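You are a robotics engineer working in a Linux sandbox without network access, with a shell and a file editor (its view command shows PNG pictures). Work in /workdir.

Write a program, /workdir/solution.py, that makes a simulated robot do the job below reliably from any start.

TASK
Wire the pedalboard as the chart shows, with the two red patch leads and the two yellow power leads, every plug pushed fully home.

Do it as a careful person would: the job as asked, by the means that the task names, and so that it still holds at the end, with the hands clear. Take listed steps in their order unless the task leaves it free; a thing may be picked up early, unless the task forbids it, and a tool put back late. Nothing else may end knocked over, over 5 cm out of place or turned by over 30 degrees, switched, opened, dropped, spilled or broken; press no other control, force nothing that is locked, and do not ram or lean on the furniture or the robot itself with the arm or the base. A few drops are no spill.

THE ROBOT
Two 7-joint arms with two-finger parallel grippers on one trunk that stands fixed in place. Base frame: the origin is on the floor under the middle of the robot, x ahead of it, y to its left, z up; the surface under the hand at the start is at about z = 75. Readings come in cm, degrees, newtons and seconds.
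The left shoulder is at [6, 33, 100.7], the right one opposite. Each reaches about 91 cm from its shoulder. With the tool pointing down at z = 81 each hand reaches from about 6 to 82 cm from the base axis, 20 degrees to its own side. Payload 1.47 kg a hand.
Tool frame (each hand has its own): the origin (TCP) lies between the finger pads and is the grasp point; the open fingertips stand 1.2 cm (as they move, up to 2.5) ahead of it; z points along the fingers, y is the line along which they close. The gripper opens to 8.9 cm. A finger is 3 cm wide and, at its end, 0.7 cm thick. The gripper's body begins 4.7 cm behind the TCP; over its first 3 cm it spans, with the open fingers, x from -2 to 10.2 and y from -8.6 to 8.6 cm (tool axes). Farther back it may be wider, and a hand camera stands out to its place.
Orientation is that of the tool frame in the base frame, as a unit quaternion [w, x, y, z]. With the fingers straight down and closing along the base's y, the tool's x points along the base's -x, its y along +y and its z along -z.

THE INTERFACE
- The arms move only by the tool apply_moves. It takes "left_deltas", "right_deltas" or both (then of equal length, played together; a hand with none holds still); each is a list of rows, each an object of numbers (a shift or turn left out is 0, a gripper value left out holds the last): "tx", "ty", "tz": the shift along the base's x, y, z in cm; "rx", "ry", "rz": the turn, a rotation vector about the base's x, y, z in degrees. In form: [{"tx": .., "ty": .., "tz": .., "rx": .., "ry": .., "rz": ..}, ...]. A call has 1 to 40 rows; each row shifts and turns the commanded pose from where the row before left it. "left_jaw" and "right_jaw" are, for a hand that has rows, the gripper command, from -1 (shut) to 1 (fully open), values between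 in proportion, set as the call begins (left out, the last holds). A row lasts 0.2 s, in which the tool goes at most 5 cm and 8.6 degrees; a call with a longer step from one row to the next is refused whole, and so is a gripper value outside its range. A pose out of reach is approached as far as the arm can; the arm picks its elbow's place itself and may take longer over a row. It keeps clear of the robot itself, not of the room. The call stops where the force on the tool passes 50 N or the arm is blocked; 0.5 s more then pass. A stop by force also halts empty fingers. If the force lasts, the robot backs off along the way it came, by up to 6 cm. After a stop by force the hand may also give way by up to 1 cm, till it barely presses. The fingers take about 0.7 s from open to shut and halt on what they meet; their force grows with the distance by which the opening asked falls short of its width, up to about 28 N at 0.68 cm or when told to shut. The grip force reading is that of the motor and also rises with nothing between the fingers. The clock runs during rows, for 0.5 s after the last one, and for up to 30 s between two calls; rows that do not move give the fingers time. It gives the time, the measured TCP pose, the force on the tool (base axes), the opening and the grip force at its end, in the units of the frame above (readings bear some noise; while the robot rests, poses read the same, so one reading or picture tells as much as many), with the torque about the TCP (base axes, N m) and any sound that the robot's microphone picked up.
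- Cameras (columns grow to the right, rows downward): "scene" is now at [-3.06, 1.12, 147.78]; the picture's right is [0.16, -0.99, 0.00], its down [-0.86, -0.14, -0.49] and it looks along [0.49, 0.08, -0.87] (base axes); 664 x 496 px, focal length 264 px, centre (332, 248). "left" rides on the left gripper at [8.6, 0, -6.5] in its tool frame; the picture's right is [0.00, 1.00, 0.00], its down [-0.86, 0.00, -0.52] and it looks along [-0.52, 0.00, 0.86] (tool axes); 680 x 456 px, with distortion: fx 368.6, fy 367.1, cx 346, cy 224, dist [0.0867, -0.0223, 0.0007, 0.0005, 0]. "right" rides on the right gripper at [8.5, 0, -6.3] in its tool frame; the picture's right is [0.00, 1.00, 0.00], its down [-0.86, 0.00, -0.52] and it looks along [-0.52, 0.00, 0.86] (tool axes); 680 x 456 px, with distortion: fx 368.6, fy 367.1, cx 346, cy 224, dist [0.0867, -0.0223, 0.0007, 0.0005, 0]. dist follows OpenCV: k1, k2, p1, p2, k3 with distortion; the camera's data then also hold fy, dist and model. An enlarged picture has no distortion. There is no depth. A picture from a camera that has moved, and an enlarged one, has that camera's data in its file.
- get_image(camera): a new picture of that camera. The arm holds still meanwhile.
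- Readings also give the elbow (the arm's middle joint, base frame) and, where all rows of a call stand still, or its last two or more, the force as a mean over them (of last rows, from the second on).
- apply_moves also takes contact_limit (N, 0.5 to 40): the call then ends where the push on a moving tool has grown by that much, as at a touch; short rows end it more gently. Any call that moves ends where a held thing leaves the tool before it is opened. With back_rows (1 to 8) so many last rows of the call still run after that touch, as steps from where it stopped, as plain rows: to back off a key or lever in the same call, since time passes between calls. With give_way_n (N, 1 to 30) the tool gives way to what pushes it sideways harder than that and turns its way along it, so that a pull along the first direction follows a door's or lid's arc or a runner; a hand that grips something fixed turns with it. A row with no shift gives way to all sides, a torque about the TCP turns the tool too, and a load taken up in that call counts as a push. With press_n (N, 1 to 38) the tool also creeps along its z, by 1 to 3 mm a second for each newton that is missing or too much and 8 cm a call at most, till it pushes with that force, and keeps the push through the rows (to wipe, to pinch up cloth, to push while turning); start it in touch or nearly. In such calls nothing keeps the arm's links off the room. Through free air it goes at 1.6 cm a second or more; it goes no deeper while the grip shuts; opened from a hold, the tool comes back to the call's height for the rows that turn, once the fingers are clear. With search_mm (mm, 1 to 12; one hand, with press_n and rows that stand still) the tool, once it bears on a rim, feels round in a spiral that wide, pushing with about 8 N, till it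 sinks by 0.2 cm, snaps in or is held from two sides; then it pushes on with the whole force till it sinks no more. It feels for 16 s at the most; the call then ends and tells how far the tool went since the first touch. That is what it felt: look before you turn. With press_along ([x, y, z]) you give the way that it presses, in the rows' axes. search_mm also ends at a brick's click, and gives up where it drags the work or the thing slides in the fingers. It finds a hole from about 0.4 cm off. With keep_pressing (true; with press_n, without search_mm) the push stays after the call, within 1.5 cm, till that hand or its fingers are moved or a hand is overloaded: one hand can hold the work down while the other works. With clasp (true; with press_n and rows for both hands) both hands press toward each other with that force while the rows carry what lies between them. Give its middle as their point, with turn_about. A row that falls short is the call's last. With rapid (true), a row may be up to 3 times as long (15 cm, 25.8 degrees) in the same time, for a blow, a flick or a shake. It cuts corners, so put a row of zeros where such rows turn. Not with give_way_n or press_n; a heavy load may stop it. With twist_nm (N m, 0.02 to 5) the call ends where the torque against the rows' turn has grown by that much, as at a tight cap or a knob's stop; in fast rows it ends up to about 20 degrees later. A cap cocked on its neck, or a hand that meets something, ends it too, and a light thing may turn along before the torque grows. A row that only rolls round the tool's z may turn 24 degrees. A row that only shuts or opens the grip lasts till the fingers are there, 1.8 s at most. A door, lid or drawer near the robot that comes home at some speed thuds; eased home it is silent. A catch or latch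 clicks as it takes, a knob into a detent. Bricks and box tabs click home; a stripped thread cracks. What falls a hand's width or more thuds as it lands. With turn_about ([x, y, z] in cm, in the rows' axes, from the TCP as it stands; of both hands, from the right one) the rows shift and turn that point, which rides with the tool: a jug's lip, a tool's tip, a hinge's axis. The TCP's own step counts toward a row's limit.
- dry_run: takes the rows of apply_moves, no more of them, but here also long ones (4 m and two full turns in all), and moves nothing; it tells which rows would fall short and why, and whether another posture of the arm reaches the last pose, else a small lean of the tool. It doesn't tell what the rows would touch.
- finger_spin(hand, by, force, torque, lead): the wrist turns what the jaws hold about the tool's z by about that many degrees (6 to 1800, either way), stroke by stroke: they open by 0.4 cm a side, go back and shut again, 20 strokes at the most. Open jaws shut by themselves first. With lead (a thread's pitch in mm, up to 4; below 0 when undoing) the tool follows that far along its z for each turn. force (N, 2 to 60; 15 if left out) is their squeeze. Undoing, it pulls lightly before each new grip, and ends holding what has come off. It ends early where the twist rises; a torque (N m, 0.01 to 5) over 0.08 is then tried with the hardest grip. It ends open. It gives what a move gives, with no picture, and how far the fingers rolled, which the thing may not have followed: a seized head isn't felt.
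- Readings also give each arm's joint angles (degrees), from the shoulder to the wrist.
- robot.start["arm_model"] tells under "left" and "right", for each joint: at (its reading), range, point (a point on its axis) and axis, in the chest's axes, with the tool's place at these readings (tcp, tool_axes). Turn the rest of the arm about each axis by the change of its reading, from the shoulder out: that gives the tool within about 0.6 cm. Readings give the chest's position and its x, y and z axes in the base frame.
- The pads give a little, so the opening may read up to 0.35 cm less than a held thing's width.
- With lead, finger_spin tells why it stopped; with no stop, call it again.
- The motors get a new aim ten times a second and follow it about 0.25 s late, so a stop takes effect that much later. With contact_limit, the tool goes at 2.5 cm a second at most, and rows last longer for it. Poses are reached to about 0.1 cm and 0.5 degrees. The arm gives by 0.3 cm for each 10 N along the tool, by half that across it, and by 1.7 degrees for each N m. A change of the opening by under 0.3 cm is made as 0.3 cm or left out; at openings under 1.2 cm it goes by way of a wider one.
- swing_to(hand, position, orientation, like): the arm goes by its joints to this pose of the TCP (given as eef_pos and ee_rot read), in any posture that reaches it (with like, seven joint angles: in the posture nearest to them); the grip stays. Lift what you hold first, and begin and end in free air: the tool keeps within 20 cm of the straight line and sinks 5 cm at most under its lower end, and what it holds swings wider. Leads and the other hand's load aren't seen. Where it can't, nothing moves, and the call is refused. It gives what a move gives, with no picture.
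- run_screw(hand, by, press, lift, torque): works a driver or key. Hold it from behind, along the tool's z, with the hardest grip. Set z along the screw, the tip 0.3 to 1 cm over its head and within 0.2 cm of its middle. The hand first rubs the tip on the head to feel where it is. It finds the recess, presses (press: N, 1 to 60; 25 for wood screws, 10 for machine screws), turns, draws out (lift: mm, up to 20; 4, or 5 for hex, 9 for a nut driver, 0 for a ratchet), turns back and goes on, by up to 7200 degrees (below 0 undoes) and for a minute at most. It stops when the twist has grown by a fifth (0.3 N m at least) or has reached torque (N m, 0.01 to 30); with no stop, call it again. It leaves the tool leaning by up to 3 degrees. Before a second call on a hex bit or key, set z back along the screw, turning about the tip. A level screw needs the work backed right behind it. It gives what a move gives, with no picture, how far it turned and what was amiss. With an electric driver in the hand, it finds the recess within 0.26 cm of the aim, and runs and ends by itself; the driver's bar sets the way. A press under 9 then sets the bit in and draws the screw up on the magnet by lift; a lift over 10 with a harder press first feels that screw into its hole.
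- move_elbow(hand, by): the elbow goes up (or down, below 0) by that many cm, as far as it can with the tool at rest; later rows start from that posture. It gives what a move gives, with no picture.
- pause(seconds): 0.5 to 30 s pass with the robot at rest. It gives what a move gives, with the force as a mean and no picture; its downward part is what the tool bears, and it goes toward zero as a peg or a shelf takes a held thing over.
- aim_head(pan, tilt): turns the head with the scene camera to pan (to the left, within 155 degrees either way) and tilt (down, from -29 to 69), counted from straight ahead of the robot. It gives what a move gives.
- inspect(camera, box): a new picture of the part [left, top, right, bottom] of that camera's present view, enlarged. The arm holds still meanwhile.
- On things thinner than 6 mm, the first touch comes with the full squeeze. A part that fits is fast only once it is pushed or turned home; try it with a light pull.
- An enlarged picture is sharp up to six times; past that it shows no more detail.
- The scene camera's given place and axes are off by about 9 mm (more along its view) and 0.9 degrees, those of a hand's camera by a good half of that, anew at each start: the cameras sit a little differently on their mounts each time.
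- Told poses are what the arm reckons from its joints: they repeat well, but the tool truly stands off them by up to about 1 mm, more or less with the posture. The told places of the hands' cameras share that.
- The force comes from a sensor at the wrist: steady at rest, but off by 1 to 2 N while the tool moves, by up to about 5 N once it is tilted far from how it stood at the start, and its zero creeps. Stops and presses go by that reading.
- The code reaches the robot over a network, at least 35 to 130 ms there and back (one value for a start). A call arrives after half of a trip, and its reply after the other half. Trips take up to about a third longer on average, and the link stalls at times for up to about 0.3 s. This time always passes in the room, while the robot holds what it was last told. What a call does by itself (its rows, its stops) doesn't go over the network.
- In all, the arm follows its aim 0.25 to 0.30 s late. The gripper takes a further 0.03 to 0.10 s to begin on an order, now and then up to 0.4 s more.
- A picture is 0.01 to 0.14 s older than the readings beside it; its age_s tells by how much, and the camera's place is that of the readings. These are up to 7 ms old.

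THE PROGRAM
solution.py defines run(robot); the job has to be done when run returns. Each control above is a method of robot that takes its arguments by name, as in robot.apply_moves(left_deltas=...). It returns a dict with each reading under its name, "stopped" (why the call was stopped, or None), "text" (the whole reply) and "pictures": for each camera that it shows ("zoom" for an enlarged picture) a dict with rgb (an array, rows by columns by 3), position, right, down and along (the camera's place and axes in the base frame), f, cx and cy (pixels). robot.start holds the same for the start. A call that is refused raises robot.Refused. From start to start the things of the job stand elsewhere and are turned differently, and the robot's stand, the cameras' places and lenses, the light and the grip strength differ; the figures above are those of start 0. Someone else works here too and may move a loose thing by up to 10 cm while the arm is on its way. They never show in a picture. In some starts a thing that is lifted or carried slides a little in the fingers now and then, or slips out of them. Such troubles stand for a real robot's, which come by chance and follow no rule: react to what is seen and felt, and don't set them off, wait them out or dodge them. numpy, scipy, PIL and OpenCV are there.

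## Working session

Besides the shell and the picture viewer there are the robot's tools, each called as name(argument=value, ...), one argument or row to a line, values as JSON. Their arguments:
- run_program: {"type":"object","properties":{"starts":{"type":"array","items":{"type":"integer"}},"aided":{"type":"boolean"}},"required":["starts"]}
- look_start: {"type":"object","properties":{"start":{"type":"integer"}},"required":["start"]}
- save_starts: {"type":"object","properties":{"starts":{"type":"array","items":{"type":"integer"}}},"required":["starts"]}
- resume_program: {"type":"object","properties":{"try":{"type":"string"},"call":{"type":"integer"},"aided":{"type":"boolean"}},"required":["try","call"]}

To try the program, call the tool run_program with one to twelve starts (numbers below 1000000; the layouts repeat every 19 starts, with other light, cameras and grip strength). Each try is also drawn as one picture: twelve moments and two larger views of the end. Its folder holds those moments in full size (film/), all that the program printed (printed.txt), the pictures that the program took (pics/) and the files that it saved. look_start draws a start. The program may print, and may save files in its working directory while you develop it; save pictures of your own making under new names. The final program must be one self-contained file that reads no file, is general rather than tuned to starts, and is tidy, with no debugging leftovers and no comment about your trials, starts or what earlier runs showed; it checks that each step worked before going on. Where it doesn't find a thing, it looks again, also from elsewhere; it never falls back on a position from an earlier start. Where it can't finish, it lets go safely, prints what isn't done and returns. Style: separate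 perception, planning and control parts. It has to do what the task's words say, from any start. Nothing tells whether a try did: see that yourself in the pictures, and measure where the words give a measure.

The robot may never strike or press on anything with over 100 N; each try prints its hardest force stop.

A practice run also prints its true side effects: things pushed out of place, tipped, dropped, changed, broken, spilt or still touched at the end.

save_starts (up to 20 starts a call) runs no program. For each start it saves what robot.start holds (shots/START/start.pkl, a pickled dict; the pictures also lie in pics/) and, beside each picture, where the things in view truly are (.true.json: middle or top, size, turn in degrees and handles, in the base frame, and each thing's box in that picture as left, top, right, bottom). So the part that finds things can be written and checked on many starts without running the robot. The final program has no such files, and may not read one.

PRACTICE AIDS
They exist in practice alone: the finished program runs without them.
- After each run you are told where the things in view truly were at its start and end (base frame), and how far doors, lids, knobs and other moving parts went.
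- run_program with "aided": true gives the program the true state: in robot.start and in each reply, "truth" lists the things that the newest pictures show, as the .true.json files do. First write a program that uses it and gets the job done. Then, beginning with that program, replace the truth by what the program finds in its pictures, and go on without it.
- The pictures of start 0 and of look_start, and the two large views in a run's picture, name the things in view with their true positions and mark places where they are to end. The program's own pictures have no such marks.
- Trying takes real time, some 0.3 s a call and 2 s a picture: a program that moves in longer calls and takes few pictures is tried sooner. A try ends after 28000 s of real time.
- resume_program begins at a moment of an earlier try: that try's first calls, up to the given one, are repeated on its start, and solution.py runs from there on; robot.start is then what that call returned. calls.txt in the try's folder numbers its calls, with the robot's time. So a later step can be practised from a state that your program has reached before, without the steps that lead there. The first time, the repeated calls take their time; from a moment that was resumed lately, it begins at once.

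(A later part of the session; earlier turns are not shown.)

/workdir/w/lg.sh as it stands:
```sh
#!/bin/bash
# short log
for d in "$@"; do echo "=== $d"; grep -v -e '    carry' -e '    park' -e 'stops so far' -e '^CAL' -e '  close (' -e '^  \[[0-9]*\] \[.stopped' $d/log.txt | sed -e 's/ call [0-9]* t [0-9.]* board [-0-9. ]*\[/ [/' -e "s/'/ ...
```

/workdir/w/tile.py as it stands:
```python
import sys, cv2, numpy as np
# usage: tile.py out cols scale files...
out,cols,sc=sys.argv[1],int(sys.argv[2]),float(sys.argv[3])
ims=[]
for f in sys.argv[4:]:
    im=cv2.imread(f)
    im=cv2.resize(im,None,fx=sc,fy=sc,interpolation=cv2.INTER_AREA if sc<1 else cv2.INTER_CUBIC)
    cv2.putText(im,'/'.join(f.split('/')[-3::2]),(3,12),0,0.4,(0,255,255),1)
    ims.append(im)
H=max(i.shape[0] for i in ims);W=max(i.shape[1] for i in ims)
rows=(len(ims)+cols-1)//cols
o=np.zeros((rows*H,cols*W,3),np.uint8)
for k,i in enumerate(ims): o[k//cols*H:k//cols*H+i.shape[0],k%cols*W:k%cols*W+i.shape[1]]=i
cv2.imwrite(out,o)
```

run_program(
  starts=[102,100],
  aided=true,
)

```text
start 102: the program ran to its end; ended at 661 s after 334 calls; force stops 0; side effects: none; picture: runs/019_start102/film.png
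truly, at the start (base frame, cm): red patch lead middle [39.1, 29.5, 75.4]; jack plug middle [40.0, 19.9, 75.7], turned 167.0 degrees; jack plug middle [34.2, 21.2, 75.7], turned 167.0 degrees; red patch lead middle [38.7, -7.2, 75.4]; jack plug middle [34.5, 1.5, 75.7], turned 8.0 degrees; jack plug middle [40.5, 2.3, 75.7], turned 8.0 degrees; yellow power lead middle [29.5, 25.1, 75.2]; power plug middle [30.1, 13.3, 75.5], turned 168.0 degrees; power plug middle [24.2, 14.6, 75.5], turned 168.0 degrees; yellow power lead middle [22.8, -8.8, 75.2]; power plug middle [24.0, 2.9, 75.5], turned -20.0 degrees; power plug middle [29.6, 0.8, 75.5], turned -20.0 degrees; pedalboard middle [52.1, 9.4, 79.7], turned -95.0 degrees; purple key switch middle [40.7, -37.8, 76.5], turned -180.0 degrees; wiring chart middle [73.9, 3.5, 88.3], turned -86.0 degrees; orange key switch middle [49.1, -37.8, 76.5], turned -90.0 degrees
truly, at the end (base frame, cm): red patch lead middle [37.5, 23.2, 79.4]; jack plug middle [46.8, 24.7, 80.4], turned -95.0 degrees; jack plug middle [46.4, 19.9, 80.4], turned -95.0 degrees; red patch lead middle [37.8, 12.1, 78.9]; jack plug middle [45.4, 7.6, 80.4], turned -95.0 degrees; jack plug middle [45.8, 12.3, 80.4], turned -94.0 degrees; yellow power lead middle [35.9, 2.8, 78.8]; power plug middle [45.4, 16.2, 80.4], turned -95.0 degrees; power plug middle [42.9, -12.3, 80.4], turned -97.0 degrees; yellow power lead middle [33.0, -1.7, 77.8]; power plug middle [44.3, 3.8, 80.4], turned -96.0 degrees; power plug middle [43.2, -8.5, 80.4], turned -95.0 degrees; purple key switch middle [40.7, -37.8, 76.5], turned -180.0 degrees; blue key switch middle [44.9, -42.2, 76.5], turned 0.0 degrees; keypad case middle [45.9, -56.0, 76.7], turned -90.0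 degrees; switch rack middle [44.9, -40.0, 75.5], turned -90.0 degrees

start 100: the program ran to its end; ended at 703 s after 332 calls; force stops 0; side effects: none; picture: runs/019_start100/film.png
truly, at the start (base frame, cm): red patch lead middle [36.3, 13.3, 75.4]; jack plug middle [40.6, 4.7, 75.7], turned -172.0 degrees; jack plug middle [34.7, 3.8, 75.7], turned -172.0 degrees; red patch lead middle [35.9, -26.3, 75.5]; jack plug middle [36.8, -16.7, 75.7], turned -23.0 degrees; jack plug middle [42.2, -19.0, 75.7], turned -23.0 degrees; yellow power lead middle [25.6, 13.4, 75.2]; power plug middle [29.4, 2.2, 75.5], turned -176.0 degrees; power plug middle [23.4, 1.8, 75.5], turned -176.0 degrees; yellow power lead middle [32.0, -22.4, 75.2]; power plug middle [24.8, -13.1, 75.5], turned 22.0 degrees; power plug middle [30.2, -10.6, 75.5], turned 23.0 degrees; pedalboard middle [52.9, -8.4, 79.7], turned -91.0 degrees; purple key switch middle [40.7, -52.8, 76.5], turned -180.0 degrees; orange key switch middle [49.1, -52.8, 76.5], turned -90.0 degrees; wiring chart middle [74.6, -9.4, 88.3], turned -79.0 degrees
truly, at the end (base frame, cm): red patch lead middle [37.2, 4.1, 79.4]; jack plug middle [46.4, 6.5, 80.4], turned -91.0 degrees; jack plug middle [46.2, 1.7, 80.4], turned -91.0 degrees; red patch lead middle [38.3, -6.7, 78.9]; jack plug middle [46.2, -10.7, 80.4], turned -91.0 degrees; jack plug middle [46.2, -5.9, 80.4], turned -90.0 degrees; yellow power lead middle [37.1, -16.2, 78.8]; power plug middle [45.6, -2.1, 80.4], turned -91.0 degrees; power plug middle [45.2, -30.7, 80.4], turned -89.0 degrees; yellow power lead middle [34.6, -20.7, 77.7]; power plug middle [45.4, -14.5, 80.4], turned -92.0 degrees; power plug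 middle [45.2, -26.9, 80.4], turned -91.0 degrees; purple key switch middle [40.7, -52.8, 76.5], turned -180.0 degrees; blue key switch middle [44.9, -57.2, 76.5], turned 0.0 degrees; switch rack middle [44.9, -55.0, 75.5], turned -90.0 degrees; orange key switch middle [49.1, -52.8, 76.5], turned -90.0 degrees
```

```bash
cd /workdir && W=230 w/lg.sh runs/019_*
```

```text
=== runs/019_start100
SURVEY 1 [r:(12.6,14.3,-83)-(6.7,15.2,-83), r:(5.4,-13.0,69)-(10.7,-10.7,70), y:(21.4,-6.2,115)-(16.0,-3.6,116), y:(23.5,10.9,-87)-(17.6,11.4,-87)]
STEP r (12.6,14.3,-83) left -84/2.8 -> chorus IN  @(12.0,29.0)  c0.4
  held 1 s 0.77 dtip [ 0.2  -0.02] pitch 0.4 off [-11.   8.] w 1.37 truth-prior [-0.03  0.01  0.09] tilt 90 yaw 0
  push chorus IN True True n 18 peak 17.1 end(u,v,h) [-2.95  0.07 -0.07]
SURVEY 2 [r:chorus IN-(12.9,21.9,73), r:(5.4,-13.0,69)-(10.7,-10.7,70), y:(21.4,-6.2,115)-(16.0,-3.6,116), y:(23.5,10.9,-87)-(17.6,11.4,-87)]
STEP r (12.9,21.9,73) right 72/2.8 -> fuzz OUT    c0.6
  held 2 s 0.84 dtip [0.25 0.04] pitch 0.1 off [-4. -4.] w 1.32 truth-prior [0.05 0.09 0.27] tilt 91 yaw -0
  push fuzz OUT True True n 18 peak 15.8 end(u,v,h) [-2.97  0.15  0.09]
SURVEY 3 [R1 r:(5.4,-13.0,69)-(10.7,-10.7,70), y:(21.4,-6.2,115)-(16.0,-3.6,116), y:(23.5,10.9,-87)-(17.6,11.4,-87)]
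STEP r (10.7,-10.7,70)^ right 69/2.8 -> delay IN  @(12.0,-21.4)  c8.5
  held 3 s 0.83 dtip [0.16 0.02] pitch -0.1 off [-3. -3.] w 1.32 truth-prior [0.1  0.03 0.29] tilt 90 yaw -0
  push delay IN True True n 17 peak 15.4 end(u,v,h) [-3.01  0.14  0.17]
SURVEY 4 [R1 r:delay IN-(12.8,-14.4,-73), y:(23.5,10.9,-87)-(17.6,11.4,-87), y:(21.4,-6.2,115)]
STEP r (12.8,-14.4,-73)^ right -74/2.8 -> chorus OUT    c3.3
  held 4 s 0.77 dtip [ 0.06 -0.02] pitch 0.2 off [-2. -2.] w 1.32 truth-prior [0.1  0.05 0.27] tilt 90 yaw 0
  push chorus OUT True True n 18 peak 16.0 end(u,v,h) [-3.    0.09  0.06]
SURVEY 5 [R1 R2 y:(21.4,-6.2,115)-(16.0,-3.6,116), y:(23.5,10.9,-87)-(17.6,11.4,-87)]
STEP y (16.0,-3.6,116) right 115/2.4 -> delay DC+supply 12V (8.0,-30.0) @(21.7,-5.6)  c0.0
SURVEY 6 [R1 R2 y:(23.5,10.9,-86)-(17.6,11.4,-87), y:(22.5,-6.3,109)]
  far (22.5,-6.3,109) spot (21.7,-5.6) hand (8.1,-30.1) trail 28.4 [left 108/2.4 c1.5, left -71/2.4 c0.0]
  held 5 s 0.73 dtip [ 0.14 -0.06] pitch 0.3 off [-17.   6.] w 0.96 truth-prior [-0.05 -0.03  0.17] tilt 90 yaw 0
  push delay DC True True n 11 peak 9.8 end(u,v,h) [-1.09  0.08 -0.04]
  swing left
  held 6 s 0.63 dtip [-0.09  0.03] pitch 0.1 off [-1. -3.] w 1.01 truth-prior [ 0.15 -0.01  0.18] tilt 90 yaw -0
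  push supply 12V True True n 10 peak 9.9 end(u,v,h) [-0.95  0.09  0.01]
SURVEY 7 [R1 R2 Y1, y:(23.5,10.9,-87)-(17.6,11.4,-87)]
STEP y (17.6,11.4,-87) left -88/2.4 -> chorus DC+supply 9V (10.0,38.0) @(22.2,12.8)  c0.6
SURVEY 8 [R1 R2 Y1, y:(23.5,10.8,-108)]
  far (23.5,10.8,-108) spot (22.2,12.8) hand (10.0,38.0) trail 30.9 [right -109/2.4 c1.6, right 70/2.4 c0.0]
  held 7 s 0.77 dtip [ 0.09 -0.02] pitch 0.3 off [-14.   9.] w 1.01 truth-prior [0.03 0.01 0.1 ] tilt 90 yaw -0
  push chorus DC True True n 10 peak 11.4 end(u,v,h) [-1.06  0.06 -0.04]
  held 8 s 0.60 dtip [-0.15 -0.09] pitch -0.9 off [ 2. -4.] w 0.96 truth-prior [ 0.1  -0.07  0.21] tilt 89 yaw -2
  push supply 9V True True n 11 peak 9.7 end(u,v,h) [-1.03  0.04 -0.02]
SURVEY 9 [R1 R2 Y2, Y1]
END real 929 s
=== runs/019_start102
SURVEY 1 [r:(10.3,-11.6,104)-(4.4,-10.3,104), r:(12.3,12.9,-99)-(6.4,12.1,-99), y:(16.0,3.3,-99)-(21.9,4.0,-98), y:(21.6,-9.7,76)-(15.8,-11.3,75)]
STEP r (6.4,12.1,-99) left -104/2.8 -> fuzz OUT  @(12.0,-4.2)  c2.6
  held 1 s 0.84 dtip [0.23 0.02] pitch 0.5 off [-11.   3.] w 1.36 truth-prior [ 0.1   0.01 -0.07] tilt 90 yaw -0
  push fuzz OUT True True n 17 peak 16.0 end(u,v,h) [-3.19 -0.01  0.06]
  swing left
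SURVEY 2 [r:fuzz OUT-(12.8,3.2,-72), r:(10.3,-11.8,104)-(4.5,-10.4,104), y:(22.1,3.9,-98)-(16.1,3.1,-99), y:(21.7,-9.8,75)-(15.9,-11.4,75)]
STEP r (12.8,3.2,-72) left -77/2.5 -> chorus IN    c1.0
  held 2 s 0.86 dtip [ 0.39 -0.  ] pitch 0.5 off [-8.  4.] w 1.36 truth-prior [ 0.02  0.04 -0.05] tilt 90 yaw 0
  push chorus IN True True n 17 peak 15.6 end(u,v,h) [-3.   -0.09 -0.07]
SURVEY 3 [R1 r:(10.3,-11.8,104)-(4.4,-10.4,104), y:(16.1,3.1,-99)-(22.1,3.9,-98), y:(21.7,-9.8,75)-(15.9,-11.4,76)]
STEP r (10.3,-11.8,104) right 100/2.8 -> delay IN  @(12.0,-21.4)  c3.1
  held 3 s 0.74 dtip [ 0.22 -0.06] pitch -0.2 off [-6.  3.] w 1.36 truth-prior [-0.11  0.03 -0.06] tilt 90 yaw -0
  push delay IN True True n 18 peak 17.2 end(u,v,h) [-3.03 -0.01 -0.01]
SURVEY 4 [R1 r:delay IN-(12.8,-14.0,-72), y:(16.1,3.1,-99)-(22.1,3.9,-98), y:(21.7,-9.8,75)-(15.9,-11.4,75)]
STEP r (12.8,-14.0,-72) left -77/2.8 -> chorus OUT    c1.1
  held 4 s 0.80 dtip [ 0.39 -0.01] pitch 0.5 off [-5.  3.] w 1.36 truth-prior [-0.01 -0.01 -0.04] tilt 90 yaw -0
  push chorus OUT True True n 18 peak 18.0 end(u,v,h) [-3.02 -0.09 -0.07]
SURVEY 5 [R1 R2 y:(22.1,3.9,-98)-(16.1,3.1,-99), y:(21.7,-9.8,75)-(15.9,-11.4,76)]
STEP y (15.9,-11.4,76) right 72/2.4 -> delay DC+supply 12V (8.0,-36.0) @(20.7,-11.0)  c0.3
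SURVEY 6 [R1 R2 y:(16.1,3.1,-99)-(22.1,3.9,-98), y:(21.5,-9.7,108)]
  far (21.5,-9.7,108) spot (20.7,-11.0) hand (7.9,-36.0) trail 30.2 [left 103/2.4 c1.1, left -76/2.4 c0.0]
  held 5 s 0.65 dtip [-0.08  0.03] pitch 0.8 off [-4.  1.] w 0.97 truth-prior [-0.01 -0.03 -0.01] tilt 90 yaw -0
  push delay DC True True n 10 peak 10.3 end(u,v,h) [-0.94 -0.09  0.04]
  swing left
  held 6 s 0.53 dtip [ 0.21 -0.01] pitch -0.5 off [-12.   2.] w 1.01 truth-prior [-0.1   0.04 -0.06] tilt 90 yaw -0
  push supply 12V True True n 10 peak 12.1 end(u,v,h) [-1.02 -0.01 -0.01]
SURVEY 7 [R1 R2 Y1, y:(22.1,3.9,-98)-(16.1,3.1,-99)]
STEP y (16.1,3.1,-99) left -104/2.4 -> chorus DC+supply 9V (8.0,28.0) @(21.9,3.7)  c0.1
SURVEY 8 [R1 R2 Y1, y:(22.6,3.8,-107)]
  far (22.6,3.8,-107) spot (21.9,3.7) hand (8.1,28.1) trail 29.0 [right -111/2.4 c1.7, right 68/2.4 c0.0]
  held 7 s 0.66 dtip [0.23 0.07] pitch 0.9 off [-8.  3.] w 1.01 truth-prior [-0.01 -0.01 -0.03] tilt 90 yaw 0
  push chorus DC True True n 9 peak 9.5 end(u,v,h) [-0.99 -0.07  0.04]
  held 8 s 0.60 dtip [ 0.03 -0.11] pitch -0.6 off [-16.   2.] w 0.97 truth-prior [-0.1   0.01 -0.03] tilt 90 yaw -2
  push supply 9V True True n 10 peak 11.9 end(u,v,h) [-1.02 -0.04 -0.01]
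SURVEY 9 [R1 R2 Y2, Y1]
END real 884 s
```

```bash
cd /workdir && python3 w/tile.py /tmp/t.png 3 0.55 runs/019_start102/sv*.jpg && python3 w/tile.py /tmp/t2.png 3 0.55 runs/019_start100/sv*.jpg
```

```text
(no output)
```

View /tmp/t.png

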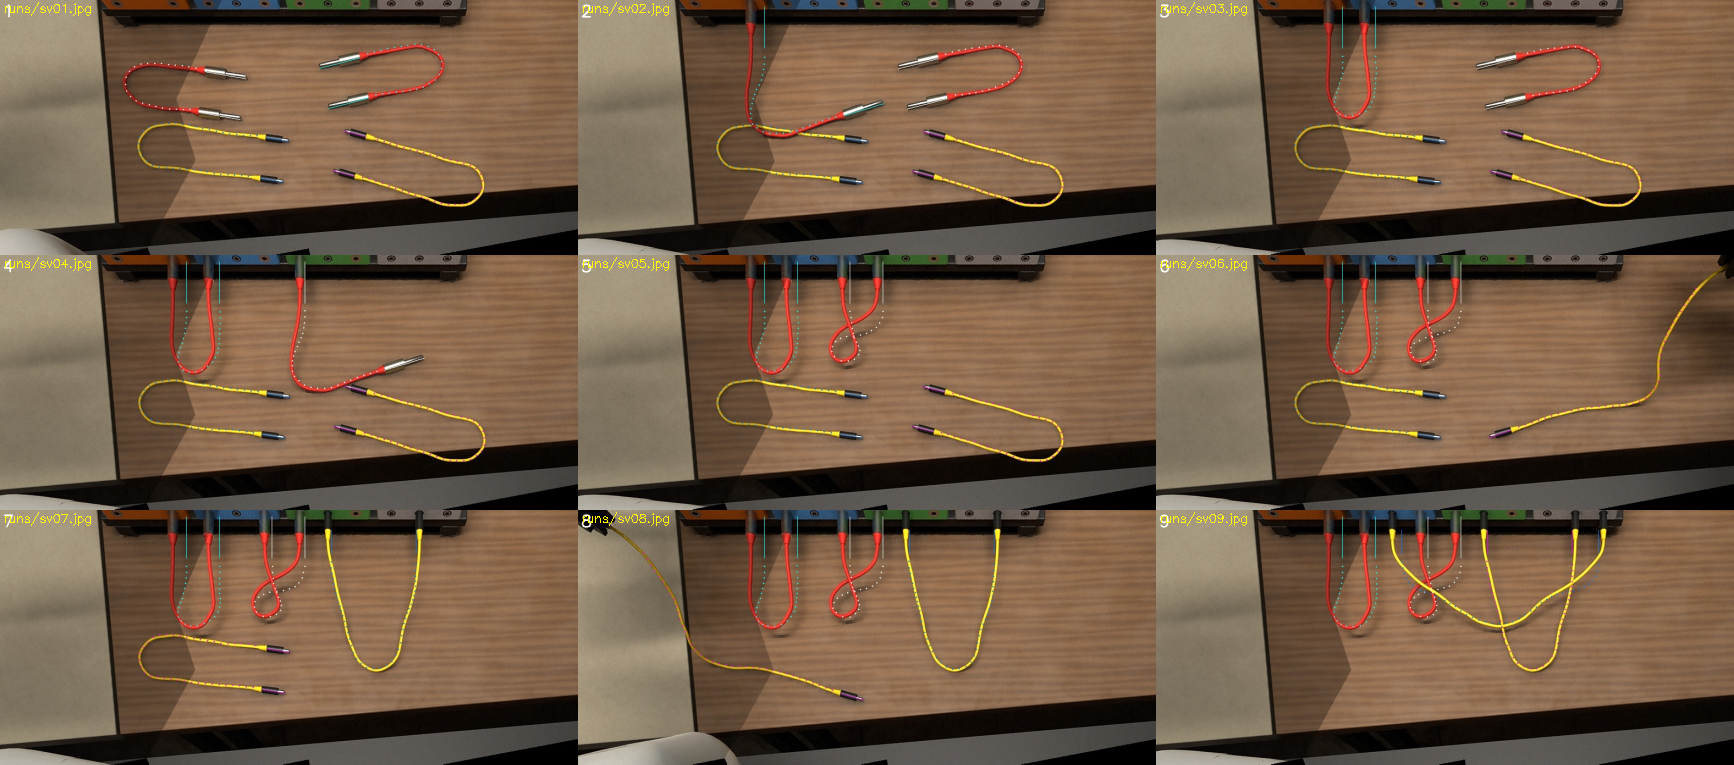

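View /workdir/runs/019_start100/film.png

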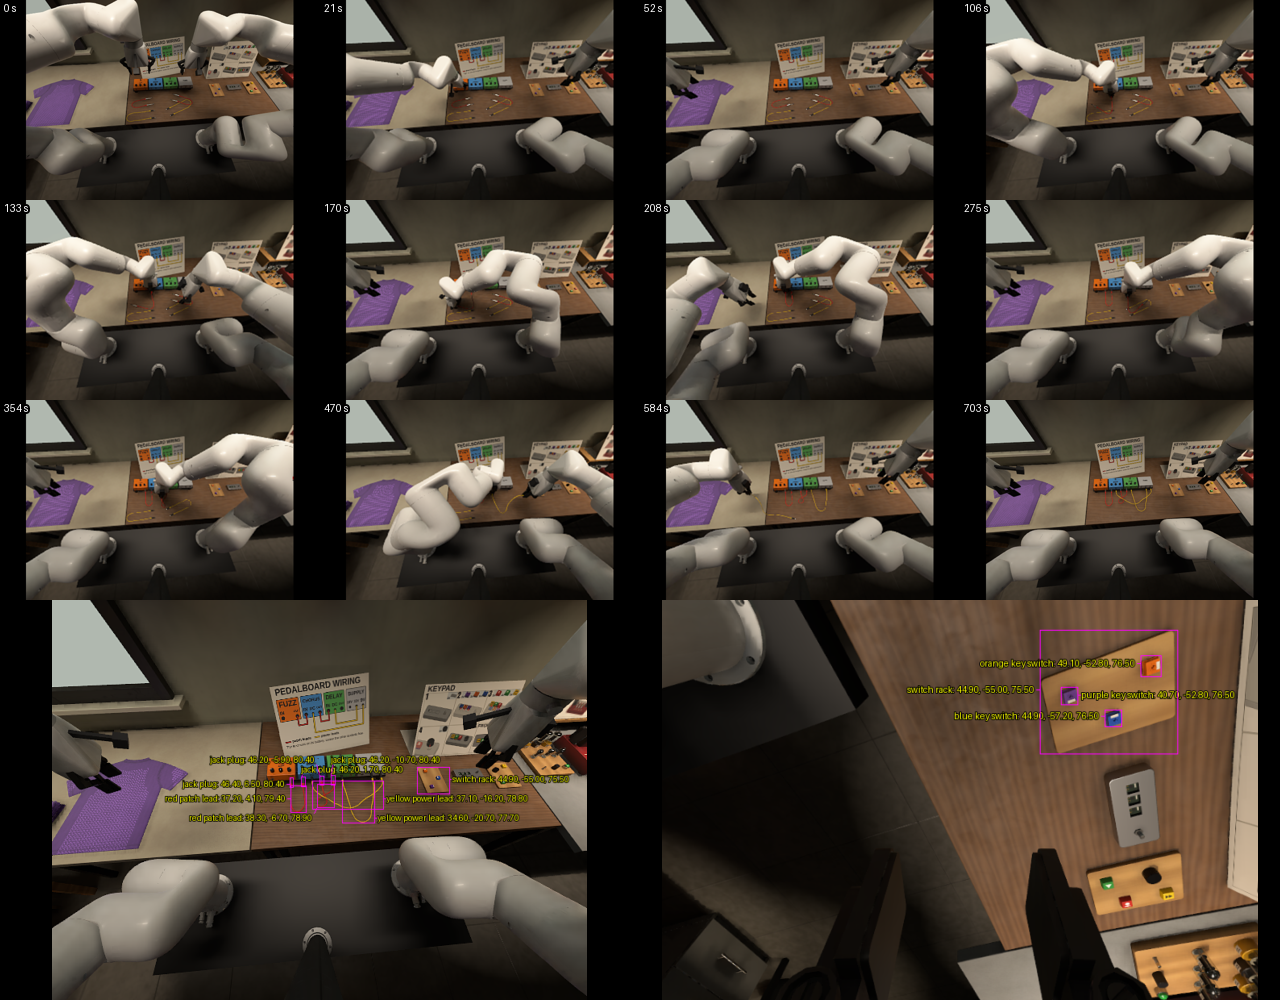

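run_program(
  starts=[115,116,117,118,122,123,124,125,126,127,129,130],
  aided=true,
)

```text
start 115: the program crashed; ended at 728 s after 347 calls; force stops 0; side effects: none; picture: runs/020_start115/film.png
truly, at the start (base frame, cm): red patch lead middle [52.5, 12.6, 75.4]; jack plug middle [53.3, 2.9, 75.7], turned 167.0 degrees; jack plug middle [47.5, 4.3, 75.7], turned 167.0 degrees; red patch lead middle [52.2, -27.6, 75.4]; jack plug middle [45.9, -20.2, 75.7], turned 22.0 degrees; jack plug middle [51.4, -18.0, 75.7], turned 23.0 degrees; yellow power lead middle [46.5, 0.1, 75.2]; power plug middle [53.1, -10.4, 75.5], turned 176.0 degrees; power plug middle [47.1, -10.0, 75.5], turned 176.0 degrees; yellow power lead middle [37.1, -23.8, 75.2]; power plug middle [35.2, -12.1, 75.5], turned -6.0 degrees; power plug middle [41.2, -12.7, 75.5], turned -6.0 degrees; purple key switch middle [50.7, -52.8, 76.5], turned -180.0 degrees; orange key switch middle [59.1, -52.8, 76.5], turned -90.0 degrees; switch rack middle [54.9, -55.0, 75.5], turned -90.0 degrees; blue key switch middle [54.9, -57.2, 76.5], turned 0.0 degrees
truly, at the end (base frame, cm): red patch lead middle [48.3, 4.9, 79.5]; jack plug middle [57.5, 7.2, 80.4], turned -91.0 degrees; jack plug middle [57.3, 2.4, 80.4], turned -91.0 degrees; red patch lead middle [48.0, -7.3, 79.3]; jack plug middle [57.2, -5.2, 80.4], turned -91.0 degrees; jack plug middle [57.1, -10.0, 80.4], turned -91.0 degrees; yellow power lead middle [50.2, -15.9, 80.1]; power plug middle [56.5, -1.4, 80.4], turned -90.0 degrees; power plug middle [55.9, -30.0, 80.4], turned 88.0 degrees; yellow power lead middle [27.5, 11.6, 58.5]; power plug middle [28.2, 11.9, 37.8], turned 24.0 degrees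; power plug middle [33.4, 10.4, 75.6], turned -111.0 degrees; purple key switch middle [50.7, -52.8, 76.5], turned -180.0 degrees; blue key switch middle [54.9, -57.2, 76.5], turned 0.0 degrees; switch rack middle [54.9, -55.0, 75.5], turned -90.0 degrees; orange key switch middle [59.1, -52.8, 76.5], turned -90.0 degrees
Traceback (most recent call last):
  File "solution.py", line 1900, in run
    _run(_Spy(robot)); L("END real %.0f s" % (_time.time() - _S["t0"]))
    ~~~~^^^^^^^^^^^^^
  File "solution.py", line 1800, in run
    for item in Job(robot).work():
                ~~~~~~~~~~~~~~~^^
  File "solution.py", line 1792, in work
    undone = self.advance()
  File "solution.py", line 1781, in advance
    self.carry_out(survey, step)
    ~~~~~~~~~~~~~~^^^^^^^^^^^^^^
  File "solution.py", line 1815, in g
    r = f(*a, **k)
  File "solution.py", line 1759, in carry_out
    self.wire(step, wired)
    ~~~~~~~~~^^^^^^^^^^^^^
  File "solution.py", line 1731, in wire
    hands.bring(hand, step.sockets[hand])
    ~~~~~~~~~~~^^^^^^^^^^^^^^^^^^^^^^^^^^
  File "solution.py", line 1636, in bring
    goals = {hand: aimed_pose(board, hand, self.held[hand], socket)}
                   ~~~~~~~~~~^^^^^^^^^^^^^^^^^^^^^^^^^^^^^^^^^^^^^^
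  File "solution.py", line 848, in aimed_pose
    facing, hole = np.sign(held.axis[0]), board.socket(socket)
                                          ^^^^^^^^^^^^
AttributeError: 'NoneType' object has no attribute 'socket'

start 116: the program ran to its end; ended at 1141 s after 513 calls; force stops 0; side effects: none; picture: runs/020_start116/film.png
truly, at the start (base frame, cm): red patch lead middle [41.2, 9.7, 75.4]; jack plug middle [42.3, 0.1, 75.7], turned 169.0 degrees; jack plug middle [36.4, 1.3, 75.7], turned 169.0 degrees; red patch lead middle [42.3, -23.0, 75.4]; jack plug middle [36.8, -15.0, 75.7], turned 16.0 degrees; jack plug middle [42.6, -13.4, 75.7], turned 16.0 degrees; yellow power lead middle [27.5, 1.1, 75.2]; power plug middle [28.6, -10.3, 75.5], turned 177.0 degrees; power plug middle [22.6, -10.0, 75.5], turned 177.0 degrees; yellow power lead middle [26.9, -12.3, 75.3]; power plug middle [23.4, -0.8, 75.5], turned -2.0 degrees; power plug middle [29.4, -1.0, 75.5], turned -2.0 degrees; pedalboard middle [53.7, -2.7, 79.7], turned -89.0 degrees; wiring chart middle [75.8, 2.8, 88.3], turned -98.0 degrees
truly, at the end (base frame, cm): red patch lead middle [37.7, 9.3, 79.3]; jack plug middle [46.7, 12.0, 80.4], turned -89.0 degrees; jack plug middle [46.8, 7.2, 80.4], turned -89.0 degrees; red patch lead middle [37.9, -2.8, 79.4]; jack plug middle [47.0, -0.4, 80.4], turned -89.0 degrees; jack plug middle [47.1, -5.2, 80.4], turned -89.0 degrees; yellow power lead middle [35.8, -14.8, 77.9]; power plug middle [46.4, -9.0, 80.4], turned -89.0 degrees; power plug middle [46.7, -21.4, 80.4], turned -89.0 degrees; yellow power lead middle [27.4, 13.2, 75.6]; power plug middle [28.2, -6.7, 75.5], turned -147.0 degrees;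 purple key switch middle [40.7, -47.8, 76.5], turned -180.0 degrees; blue key switch middle [44.9, -52.2, 76.5], turned 0.0 degrees; switch rack middle [44.9, -50.0, 75.5], turned -90.0 degrees; orange key switch middle [49.1, -47.8, 76.5], turned -90.0 degrees; keypad case middle [45.9, -66.0, 76.7], turned -90.0 degrees
Not done: no lead joins chorus DC and supply 9V

start 117: the program ran to its end; ended at 721 s after 347 calls; force stops 0; side effects: none; picture: runs/020_start117/film.png
truly, at the start (base frame, cm): red patch lead middle [47.0, 34.4, 75.4]; jack plug middle [48.3, 24.8, 75.7], turned 169.0 degrees; jack plug middle [42.4, 25.9, 75.7], turned 169.0 degrees; red patch lead middle [41.4, -11.2, 75.4]; jack plug middle [41.2, -1.5, 75.7], turned -17.0 degrees; jack plug middle [46.9, -3.3, 75.7], turned -17.0 degrees; yellow power lead middle [31.6, 26.7, 75.2]; power plug middle [37.6, 16.5, 75.5], turned -165.0 degrees; power plug middle [31.8, 14.9, 75.5], turned -165.0 degrees; yellow power lead middle [40.4, 5.6, 75.2]; power plug middle [41.9, 17.1, 75.5], turned -17.0 degrees; power plug middle [47.6, 15.3, 75.5], turned -17.0 degrees; pedalboard middle [58.4, 13.8, 79.7], turned -89.0 degrees; purple key switch middle [45.7, -32.8, 76.5], turned -180.0 degrees
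truly, at the end (base frame, cm): red patch lead middle [42.5, 25.9, 79.4]; jack plug middle [51.6, 28.5, 80.4], turned -90.0 degrees; jack plug middle [51.6, 23.7, 80.4], turned -89.0 degrees; red patch lead middle [42.6, 13.7, 79.2]; jack plug middle [51.6, 16.1, 80.4], turned -90.0 degrees; jack plug middle [51.8, 11.3, 80.4], turned -89.0 degrees; yellow power lead middle [42.7, 5.5, 79.1]; power plug middle [50.9, 19.9, 80.4], turned -88.0 degrees; power plug middle [51.3, -8.7, 80.4], turned -89.0 degrees; yellow power lead middle [41.0, 1.0, 78.5]; power plug middle [51.2, -4.9, 80.4], turned -89.0 degrees; power plug middle [51.1, 7.5, 80.4], turned 90.0 degrees; keypad case middle [50.9, -51.0, 76.7], turned -90.0 degrees; purple key switch middle [45.7, -32.8, 76.5], turned -180.0 degrees; blue key switch middle [49.9, -37.2, 76.5], turned 0.0 degrees; switch rack middle [49.9, -35.0, 75.5], turned -90.0 degrees

start 118: the program ran to its end; ended at 770 s after 350 calls; force stops 0; side effects: none; picture: runs/020_start118/film.png
truly, at the start (base frame, cm): red patch lead middle [41.7, 21.5, 75.4]; jack plug middle [45.3, 12.5, 75.7], turned -176.0 degrees; jack plug middle [39.3, 12.1, 75.7], turned -176.0 degrees; red patch lead middle [42.8, -19.0, 75.4]; jack plug middle [39.2, -10.0, 75.7], turned 3.0 degrees; jack plug middle [45.3, -9.7, 75.7], turned 3.0 degrees; yellow power lead middle [31.4, 16.6, 75.2]; power plug middle [35.7, 5.5, 75.5], turned -173.0 degrees; power plug middle [29.7, 4.9, 75.5], turned -173.0 degrees; yellow power lead middle [41.8, -7.2, 75.2]; power plug middle [39.8, 4.4, 75.5], turned -5.0 degrees; power plug middle [45.8, 3.9, 75.5], turned -5.0 degrees; pedalboard middle [56.6, -1.5, 79.7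], turned -94.0 degrees
truly, at the end (base frame, cm): red patch lead middle [41.6, 11.7, 79.4]; jack plug middle [50.9, 13.7, 80.4], turned -94.0 degrees; jack plug middle [50.5, 8.9, 80.4], turned -94.0 degrees; red patch lead middle [40.8, -0.4, 79.3]; jack plug middle [50.1, 1.3, 80.4], turned -94.0 degrees; jack plug middle [49.7, -3.5, 80.4], turned -93.0 degrees; yellow power lead middle [37.8, -13.2, 78.1]; power plug middle [48.0, -19.6, 80.4], turned 86.0 degrees; power plug middle [48.8, -7.3, 80.4], turned -94.0 degrees; yellow power lead middle [40.2, -8.4, 79.5]; power plug middle [49.6, 5.1, 80.4], turned -94.0 degrees; power plug middle [47.7, -23.4, 80.4], turned -95.0 degrees; purple key switch middle [45.7, -42.8, 76.5], turned -180.0 degrees; blue key switch middle [49.9, -47.2, 76.5], turned 0.0 degrees; switch rack middle [49.9, -45.0, 75.5], turned -90.0 degrees; orange key switch middle [54.1, -42.8, 76.5], turned -90.0 degrees

start 122: the program ran to its end; ended at 908 s after 458 calls; force stops 1, the hardest at 50 N; side effects: none; picture: runs/020_start122/film.png
truly, at the start (base frame, cm): red patch lead middle [41.2, 32.5, 75.4]; jack plug middle [43.3, 23.0, 75.7], turned 174.0 degrees; jack plug middle [37.3, 23.6, 75.7], turned 174.0 degrees; red patch lead middle [39.7, -17.2, 75.4]; jack plug middle [36.6, -8.0, 75.7], turned 1.0 degrees; jack plug middle [42.6, -8.0, 75.7], turned 1.0 degrees; yellow power lead middle [32.8, 30.4, 75.2]; power plug middle [31.1, 18.7, 75.5], turned 157.0 degrees; power plug middle [25.5, 21.1, 75.5], turned 157.0 degrees; yellow power lead middle [29.3, -8.1, 75.2]; power plug middle [26.8, 3.4, 75.5], turned -2.0 degrees; power plug middle [32.8, 3.2, 75.5], turned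 -2.0 degrees; pedalboard middle [53.4, 9.7, 79.7], turned -89.0 degrees
truly, at the end (base frame, cm): red patch lead middle [37.3, 21.5, 79.4]; jack plug middle [46.4, 24.3, 80.4], turned -89.0 degrees; jack plug middle [46.5, 19.5, 80.4], turned -88.0 degrees; red patch lead middle [37.6, 9.4, 79.3]; jack plug middle [46.6, 11.9, 80.4], turned -89.0 degrees; jack plug middle [46.8, 7.1, 80.4], turned -88.0 degrees; yellow power lead middle [37.9, 1.3, 79.0]; power plug middle [45.9, 15.7, 80.4], turned -88.0 degrees; power plug middle [46.5, -12.9, 80.4], turned -87.0 degrees; yellow power lead middle [35.6, -3.4, 77.8]; power plug middle [46.2, 3.3, 80.4], turned -90.0 degrees; power plug middle [46.5, -9.1, 80.4], turned -89.0 degrees; purple key switch middle [40.7, -37.8, 76.5], turned -180.0 degrees; blue key switch middle [44.9, -42.2, 76.5], turned 0.0 degrees; keypad case middle [45.9, -56.0, 76.7], turned -90.0 degrees; switch rack middle [44.9, -40.0, 75.5], turned -90.0 degrees

start 123: the program ran to its end; ended at 758 s after 353 calls; force stops 0; side effects: none; picture: runs/020_start123/film.png
truly, at the start (base frame, cm): red patch lead middle [53.9, 19.2, 75.4]; jack plug middle [55.8, 9.7, 75.7], turned 173.0 degrees; jack plug middle [49.8, 10.5, 75.7], turned 173.0 degrees; red patch lead middle [53.4, -11.7, 75.4]; jack plug middle [49.7, -2.7, 75.7], turned 4.0 degrees; jack plug middle [55.7, -2.3, 75.7], turned 4.0 degrees; yellow power lead middle [37.2, 24.1, 75.2]; power plug middle [45.0, 15.3, 75.5], turned -153.0 degrees; power plug middle [39.7, 12.5, 75.5], turned -153.0 degrees; yellow power lead middle [48.9, -24.7, 75.2]; power plug middle [42.4, -14.8, 75.5], turned 18.0 degrees; power plug middle [48.1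, -12.9, 75.5], turned 18.0 degrees; pedalboard middle [65.3, -2.7, 79.7], turned -91.0 degrees
truly, at the end (base frame, cm): red patch lead middle [49.6, 9.9, 79.4]; jack plug middle [58.8, 12.2, 80.4], turned -91.0 degrees; jack plug middle [58.7, 7.4, 80.4], turned -91.0 degrees; red patch lead middle [50.7, -1.0, 78.8]; jack plug middle [58.5, -4.9, 80.4], turned -92.0 degrees; jack plug middle [58.6, -0.2, 80.4], turned -90.0 degrees; yellow power lead middle [49.4, -10.4, 78.8]; power plug middle [57.9, 3.6, 80.4], turned -91.0 degrees; power plug middle [57.5, -24.9, 80.4], turned -91.0 degrees; yellow power lead middle [46.9, -15.1, 77.8]; power plug middle [57.7, -8.7, 80.4], turned 91.0 degrees; power plug middle [57.5, -21.1, 80.4], turned -91.0 degrees; purple key switch middle [55.7, -42.8, 76.5], turned -180.0 degrees; blue key switch middle [59.9, -47.2, 76.5], turned 0.0 degrees; switch rack middle [59.9, -45.0, 75.5], turned -90.0 degrees

start 124: the program ran to its end; ended at 904 s after 470 calls; force stops 0; side effects: none; picture: runs/020_start124/film.png
truly, at the start (base frame, cm): red patch lead middle [46.5, 34.8, 75.4]; jack plug middle [50.0, 25.8, 75.7], turned -177.0 degrees; jack plug middle [44.0, 25.4, 75.7], turned -177.0 degrees; red patch lead middle [48.3, -5.8, 75.4]; jack plug middle [44.5, 3.2, 75.7], turned 5.0 degrees; jack plug middle [50.5, 3.7, 75.7], turned 5.0 degrees; yellow power lead middle [49.0, 24.8, 75.2]; power plug middle [47.4, 13.1, 75.5], turned 157.0 degrees; power plug middle [41.8, 15.4, 75.5], turned 157.0 degrees; yellow power lead middle [38.6, -4.8, 75.2]; power plug middle [35.3, 6.5, 75.5], turned 1.0 degrees; power plug middle [41.3, 6.7, 75.5], turned 1.0 degrees; pedalboard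 middle [62.7, 13.5, 79.7], turned -86.0 degrees; purple key switch middle [50.7, -32.8, 76.5], turned -180.0 degrees; orange key switch middle [59.1, -32.8, 76.5], turned -90.0 degrees; switch rack middle [54.9, -35.0, 75.5], turned -90.0 degrees
truly, at the end (base frame, cm): red patch lead middle [46.7, 25.4, 79.3]; jack plug middle [55.6, 23.1, 80.4], turned -87.0 degrees; jack plug middle [55.3, 27.9, 80.4], turned -87.0 degrees; red patch lead middle [47.1, 12.4, 79.3]; jack plug middle [56.1, 15.5, 80.4], turned -87.0 degrees; jack plug middle [56.3, 10.7, 80.4], turned -87.0 degrees; yellow power lead middle [42.9, 23.6, 75.2]; power plug middle [46.4, 12.2, 75.5], turned -172.0 degrees; power plug middle [44.8, 13.0, 75.5], turned -155.0 degrees; yellow power lead middle [45.3, -0.1, 78.1]; power plug middle [55.8, 6.9, 80.4], turned -87.0 degrees; power plug middle [56.5, -5.5, 80.4], turned -87.0 degrees; purple key switch middle [50.7, -32.8, 76.5], turned -180.0 degrees; keypad case middle [55.9, -51.0, 76.7], turned -90.0 degrees; blue key switch middle [54.9, -37.2, 76.5], turned 0.0 degrees; switch rack middle [54.9, -35.0, 75.5], turned -90.0 degrees
Not done: no lead joins chorus DC and supply 9V

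start 125: the program ran to its end; ended at 685 s after 331 calls; force stops 0; side effects: none; picture: runs/020_start125/film.png
truly, at the start (base frame, cm): red patch lead middle [42.5, 7.8, 75.4]; jack plug middle [45.2, -1.5, 75.7], turned 178.0 degrees; jack plug middle [39.2, -1.3, 75.7], turned 178.0 degrees; red patch lead middle [41.2, -23.1, 75.4]; jack plug middle [40.0, -13.5, 75.7], turned -11.0 degrees; jack plug middle [45.9, -14.6, 75.7], turned -11.0 degrees; yellow power lead middle [37.4, 18.9, 75.2]; power plug middle [36.6, 7.0, 75.5], turned 161.0 degrees; power plug middle [30.9, 9.0, 75.5], turned 161.0 degrees; yellow power lead middle [26.7, -20.3, 75.1]; power plug middle [29.5, -8.8, 75.5], turned -29.0 degrees; power plug middle [34.8, -11.6, 75.5], turned -29.0 degrees; pedalboard middle [57.7, -9.7, 79.7], turned -84.0 degrees
truly, at the end (base frame, cm): red patch lead middle [41.9, -0.4, 78.9]; jack plug middle [49.9, -0.5, 80.4], turned -84.0 degrees; jack plug middle [49.4, 4.3, 80.4], turned -83.0 degrees; red patch lead middle [42.0, -11.2, 79.2]; jack plug middle [50.8, -8.0, 80.4], turned -84.0 degrees; jack plug middle [51.3, -12.8, 80.4], turned -84.0 degrees; yellow power lead middle [42.8, -19.3, 79.0]; power plug middle [49.6, -4.3, 80.4], turned -84.0 degrees; power plug middle [52.7, -32.8, 80.4], turned -85.0 degrees; yellow power lead middle [40.9, -24.2, 77.8]; power plug middle [50.9, -16.7, 80.4], turned -85.0 degrees; power plug middle [52.3, -29.0, 80.4], turned -84.0 degrees; purple key switch middle [45.7, -52.8, 76.5], turned -180.0 degrees; blue key switch middle [49.9, -57.2, 76.5], turned 0.0 degrees; switch rack middle [49.9, -55.0, 75.5], turned -90.0 degrees; orange key switch middle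 [54.1, -52.8, 76.5], turned -90.0 degrees

start 126: the program ran to its end; ended at 770 s after 357 calls; force stops 0; side effects: none; picture: runs/020_start126/film.png
truly, at the start (base frame, cm): red patch lead middle [52.0, 30.3, 75.4]; jack plug middle [55.5, 21.3, 75.7], turned -177.0 degrees; jack plug middle [49.5, 20.9, 75.7], turned -177.0 degrees; red patch lead middle [51.7, -5.9, 75.5]; jack plug middle [49.8, 3.6, 75.7], turned -6.0 degrees; jack plug middle [56.0, 2.8, 75.7], turned -7.0 degrees; yellow power lead middle [38.8, 37.0, 75.2]; power plug middle [47.5, 29.0, 75.5], turned -147.0 degrees; power plug middle [42.5, 25.7, 75.5], turned -147.0 degrees; yellow power lead middle [47.4, 1.8, 75.2]; power plug middle [45.0, 13.4, 75.5], turned -3.0 degrees; power plug middle [51.0, 13.1, 75.5], turned -3.0 degrees; pedalboard middle [65.3, 9.2, 79.7], turned -89.0 degrees; purple key switch middle [55.7, -32.8, 76.5], turned -180.0 degrees
truly, at the end (base frame, cm): red patch lead middle [50.3, 19.8, 79.1]; jack plug middle [58.3, 19.1, 80.4], turned -89.0 degrees; jack plug middle [58.4, 23.8, 80.4], turned -88.0 degrees; red patch lead middle [50.9, 10.7, 78.9]; jack plug middle [58.6, 6.7, 80.4], turned -89.0 degrees; jack plug middle [58.6, 11.4, 80.4], turned -88.0 degrees; yellow power lead middle [49.8, 1.0, 78.7]; power plug middle [57.8, 15.2, 80.4], turned -88.0 degrees; power plug middle [58.3, -13.4, 80.4], turned -89.0 degrees; yellow power lead middle [47.8, -2.7, 78.3]; power plug middle [58.3, -9.6, 80.4], turned -89.0 degrees; power plug middle [58.0, 2.8, 80.4], turned 89.0 degrees; purple key switch middle [55.7, -32.8, 76.5], turned -180.0 degrees; keypad case middle [60.9, -51.0, 76.7], turned -90.0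 degrees; blue key switch middle [59.9, -37.2, 76.5], turned 0.0 degrees

start 127: the program ran to its end; ended at 748 s after 349 calls; force stops 0; side effects: none; picture: runs/020_start127/film.png
truly, at the start (base frame, cm): red patch lead middle [50.2, 15.0, 75.4]; jack plug middle [56.7, 7.9, 75.7], turned -155.0 degrees; jack plug middle [51.3, 5.4, 75.7], turned -155.0 degrees; red patch lead middle [51.2, -26.3, 75.4]; jack plug middle [50.9, -16.6, 75.7], turned -16.0 degrees; jack plug middle [56.6, -18.3, 75.7], turned -16.0 degrees; yellow power lead middle [40.4, 17.3, 75.2]; power plug middle [45.8, 6.8, 75.5], turned -167.0 degrees; power plug middle [40.0, 5.4, 75.5], turned -167.0 degrees; yellow power lead middle [48.6, -16.6, 75.2]; power plug middle [47.9, -6.8, 75.5], turned 14.0 degrees; power plug middle [53.7, -5.3, 75.5], turned 14.0 degrees; purple key switch middle [55.7, -52.8, 76.5], turned -180.0 degrees; pedalboard middle [68.2, -9.9, 79.7], turned -89.0 degrees
truly, at the end (base frame, cm): red patch lead middle [52.1, 2.0, 79.5]; jack plug middle [61.1, 4.7, 80.4], turned -89.0 degrees; jack plug middle [61.2, -0.1, 80.4], turned -89.0 degrees; red patch lead middle [52.3, -10.1, 79.8]; jack plug middle [61.4, -7.7, 80.4], turned -89.0 degrees; jack plug middle [61.6, -12.5, 80.4], turned -88.0 degrees; yellow power lead middle [50.4, -22.9, 77.5]; power plug middle [60.9, -16.3, 80.4], turned -89.0 degrees; power plug middle [61.2, -28.7, 80.4], turned -88.0 degrees; yellow power lead middle [52.9, -18.0, 78.7]; power plug middle [60.6, -3.9, 80.4], turned -88.0 degrees; power plug middle [61.3, -32.5, 80.4], turned -88.0 degrees; purple key switch middle [55.7, -52.8, 76.5], turned -180.0 degrees; blue key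 switch middle [59.9, -57.2, 76.5], turned 0.0 degrees; switch rack middle [59.9, -55.0, 75.5], turned -90.0 degrees

start 129: the program ran to its end; ended at 681 s after 329 calls; force stops 0; side effects: none; picture: runs/020_start129/film.png
truly, at the start (base frame, cm): red patch lead middle [45.2, 20.3, 75.4]; jack plug middle [50.9, 12.5, 75.7], turned -162.0 degrees; jack plug middle [45.2, 10.6, 75.7], turned -162.0 degrees; red patch lead middle [50.7, -14.2, 75.4]; jack plug middle [45.4, -6.1, 75.7], turned 15.0 degrees; jack plug middle [51.2, -4.5, 75.7], turned 15.0 degrees; yellow power lead middle [33.5, 23.7, 75.2]; power plug middle [40.1, 14.0, 75.5], turned -160.0 degrees; power plug middle [34.5, 11.9, 75.5], turned -160.0 degrees; yellow power lead middle [38.5, -24.4, 75.2]; power plug middle [35.7, -12.9, 75.5], turned -1.0 degrees; power plug middle [41.7, -13.1, 75.5], turned -1.0 degrees; purple key switch middle [50.7, -42.8, 76.5], turned -180.0 degrees; pedalboard middle [61.7, 1.6, 79.7], turned -87.0 degrees; orange key switch middle [59.1, -42.8, 76.5], turned -90.0 degrees; switch rack middle [54.9, -45.0, 75.5], turned -90.0 degrees
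truly, at the end (base frame, cm): red patch lead middle [45.3, 13.1, 79.4]; jack plug middle [54.2, 16.1, 80.4], turned -88.0 degrees; jack plug middle [54.6, 11.3, 80.4], turned -87.0 degrees; red patch lead middle [45.9, 1.1, 79.2]; jack plug middle [54.9, 3.7, 80.4], turned -88.0 degrees; jack plug middle [55.1, -1.1, 80.4], turned -87.0 degrees; yellow power lead middle [46.3, -7.4, 79.1]; power plug middle [54.0, 7.5, 80.4], turned -87.0 degrees; power plug middle [55.3, -21.1, 80.4], turned -87.0 degrees; yellow power lead middle [44.1, -11.9, 78.0]; power plug middle [54.6, -4.9, 80.4], turned 94.0 degrees; power plug middle [55.1, -17.3, 80.4], turned -87.0 degrees; purple key switch middle [50.7, -42.8, 76.5], turned -180.0 degrees; blue key switch middle [54.9, -47.2, 76.5], turned 0.0 degrees; switch rack middle [54.9, -45.0, 75.5], turned -90.0 degrees; keypad case middle [55.9, -61.0, 76.7], turned -90.0 degrees

start 130: the program ran to its end; ended at 821 s after 415 calls; force stops 0; side effects: none; picture: runs/020_start130/film.png
truly, at the start (base frame, cm): red patch lead middle [49.1, 6.2, 75.4]; jack plug middle [52.7, -2.8, 75.7], turned -176.0 degrees; jack plug middle [46.7, -3.2, 75.7], turned -176.0 degrees; red patch lead middle [50.1, -29.1, 75.4]; jack plug middle [45.1, -20.9, 75.7], turned 13.0 degrees; jack plug middle [51.0, -19.5, 75.7], turned 13.0 degrees; yellow power lead middle [37.2, 16.7, 75.2]; power plug middle [40.0, 5.2, 75.5], turned 179.0 degrees; power plug middle [34.0, 5.4, 75.5], turned 179.0 degrees; yellow power lead middle [39.8, -23.0, 75.2]; power plug middle [39.7, -11.5, 75.5], turned -8.0 degrees; power plug middle [45.7, -12.4, 75.5], turned -8.0 degrees
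truly, at the end (base frame, cm): red patch lead middle [47.8, 3.5, 79.4]; jack plug middle [57.0, 5.7, 80.4], turned -92.0 degrees; jack plug middle [56.8, 0.8, 80.4], turned -92.0 degrees; red patch lead middle [48.6, -7.3, 78.9]; jack plug middle [56.3, -11.5, 80.4], turned -93.0 degrees; jack plug middle [56.5, -6.8, 80.4], turned -92.0 degrees; yellow power lead middle [47.1, -16.7, 78.7]; power plug middle [55.9, -2.9, 80.4], turned -92.0 degrees; power plug middle [54.8, -31.5, 80.4], turned -90.0 degrees; yellow power lead middle [44.6, -20.7, 78.0]; power plug middle [55.5, -15.3, 80.4], turned 88.0 degrees; power plug middle [55.0, -27.7, 80.4], turned -92.0 degrees; purple key switch middle [50.7, -52.8, 76.5], turned -180.0 degrees; blue key switch middle [54.9, -57.2, 76.5], turned 0.0 degrees; switch rack middle [54.9, -55.0, 75.5], turned -90.0 degrees; orange key switch middle [59.1, -52.8, 76.5], turned -90.0 degrees
```

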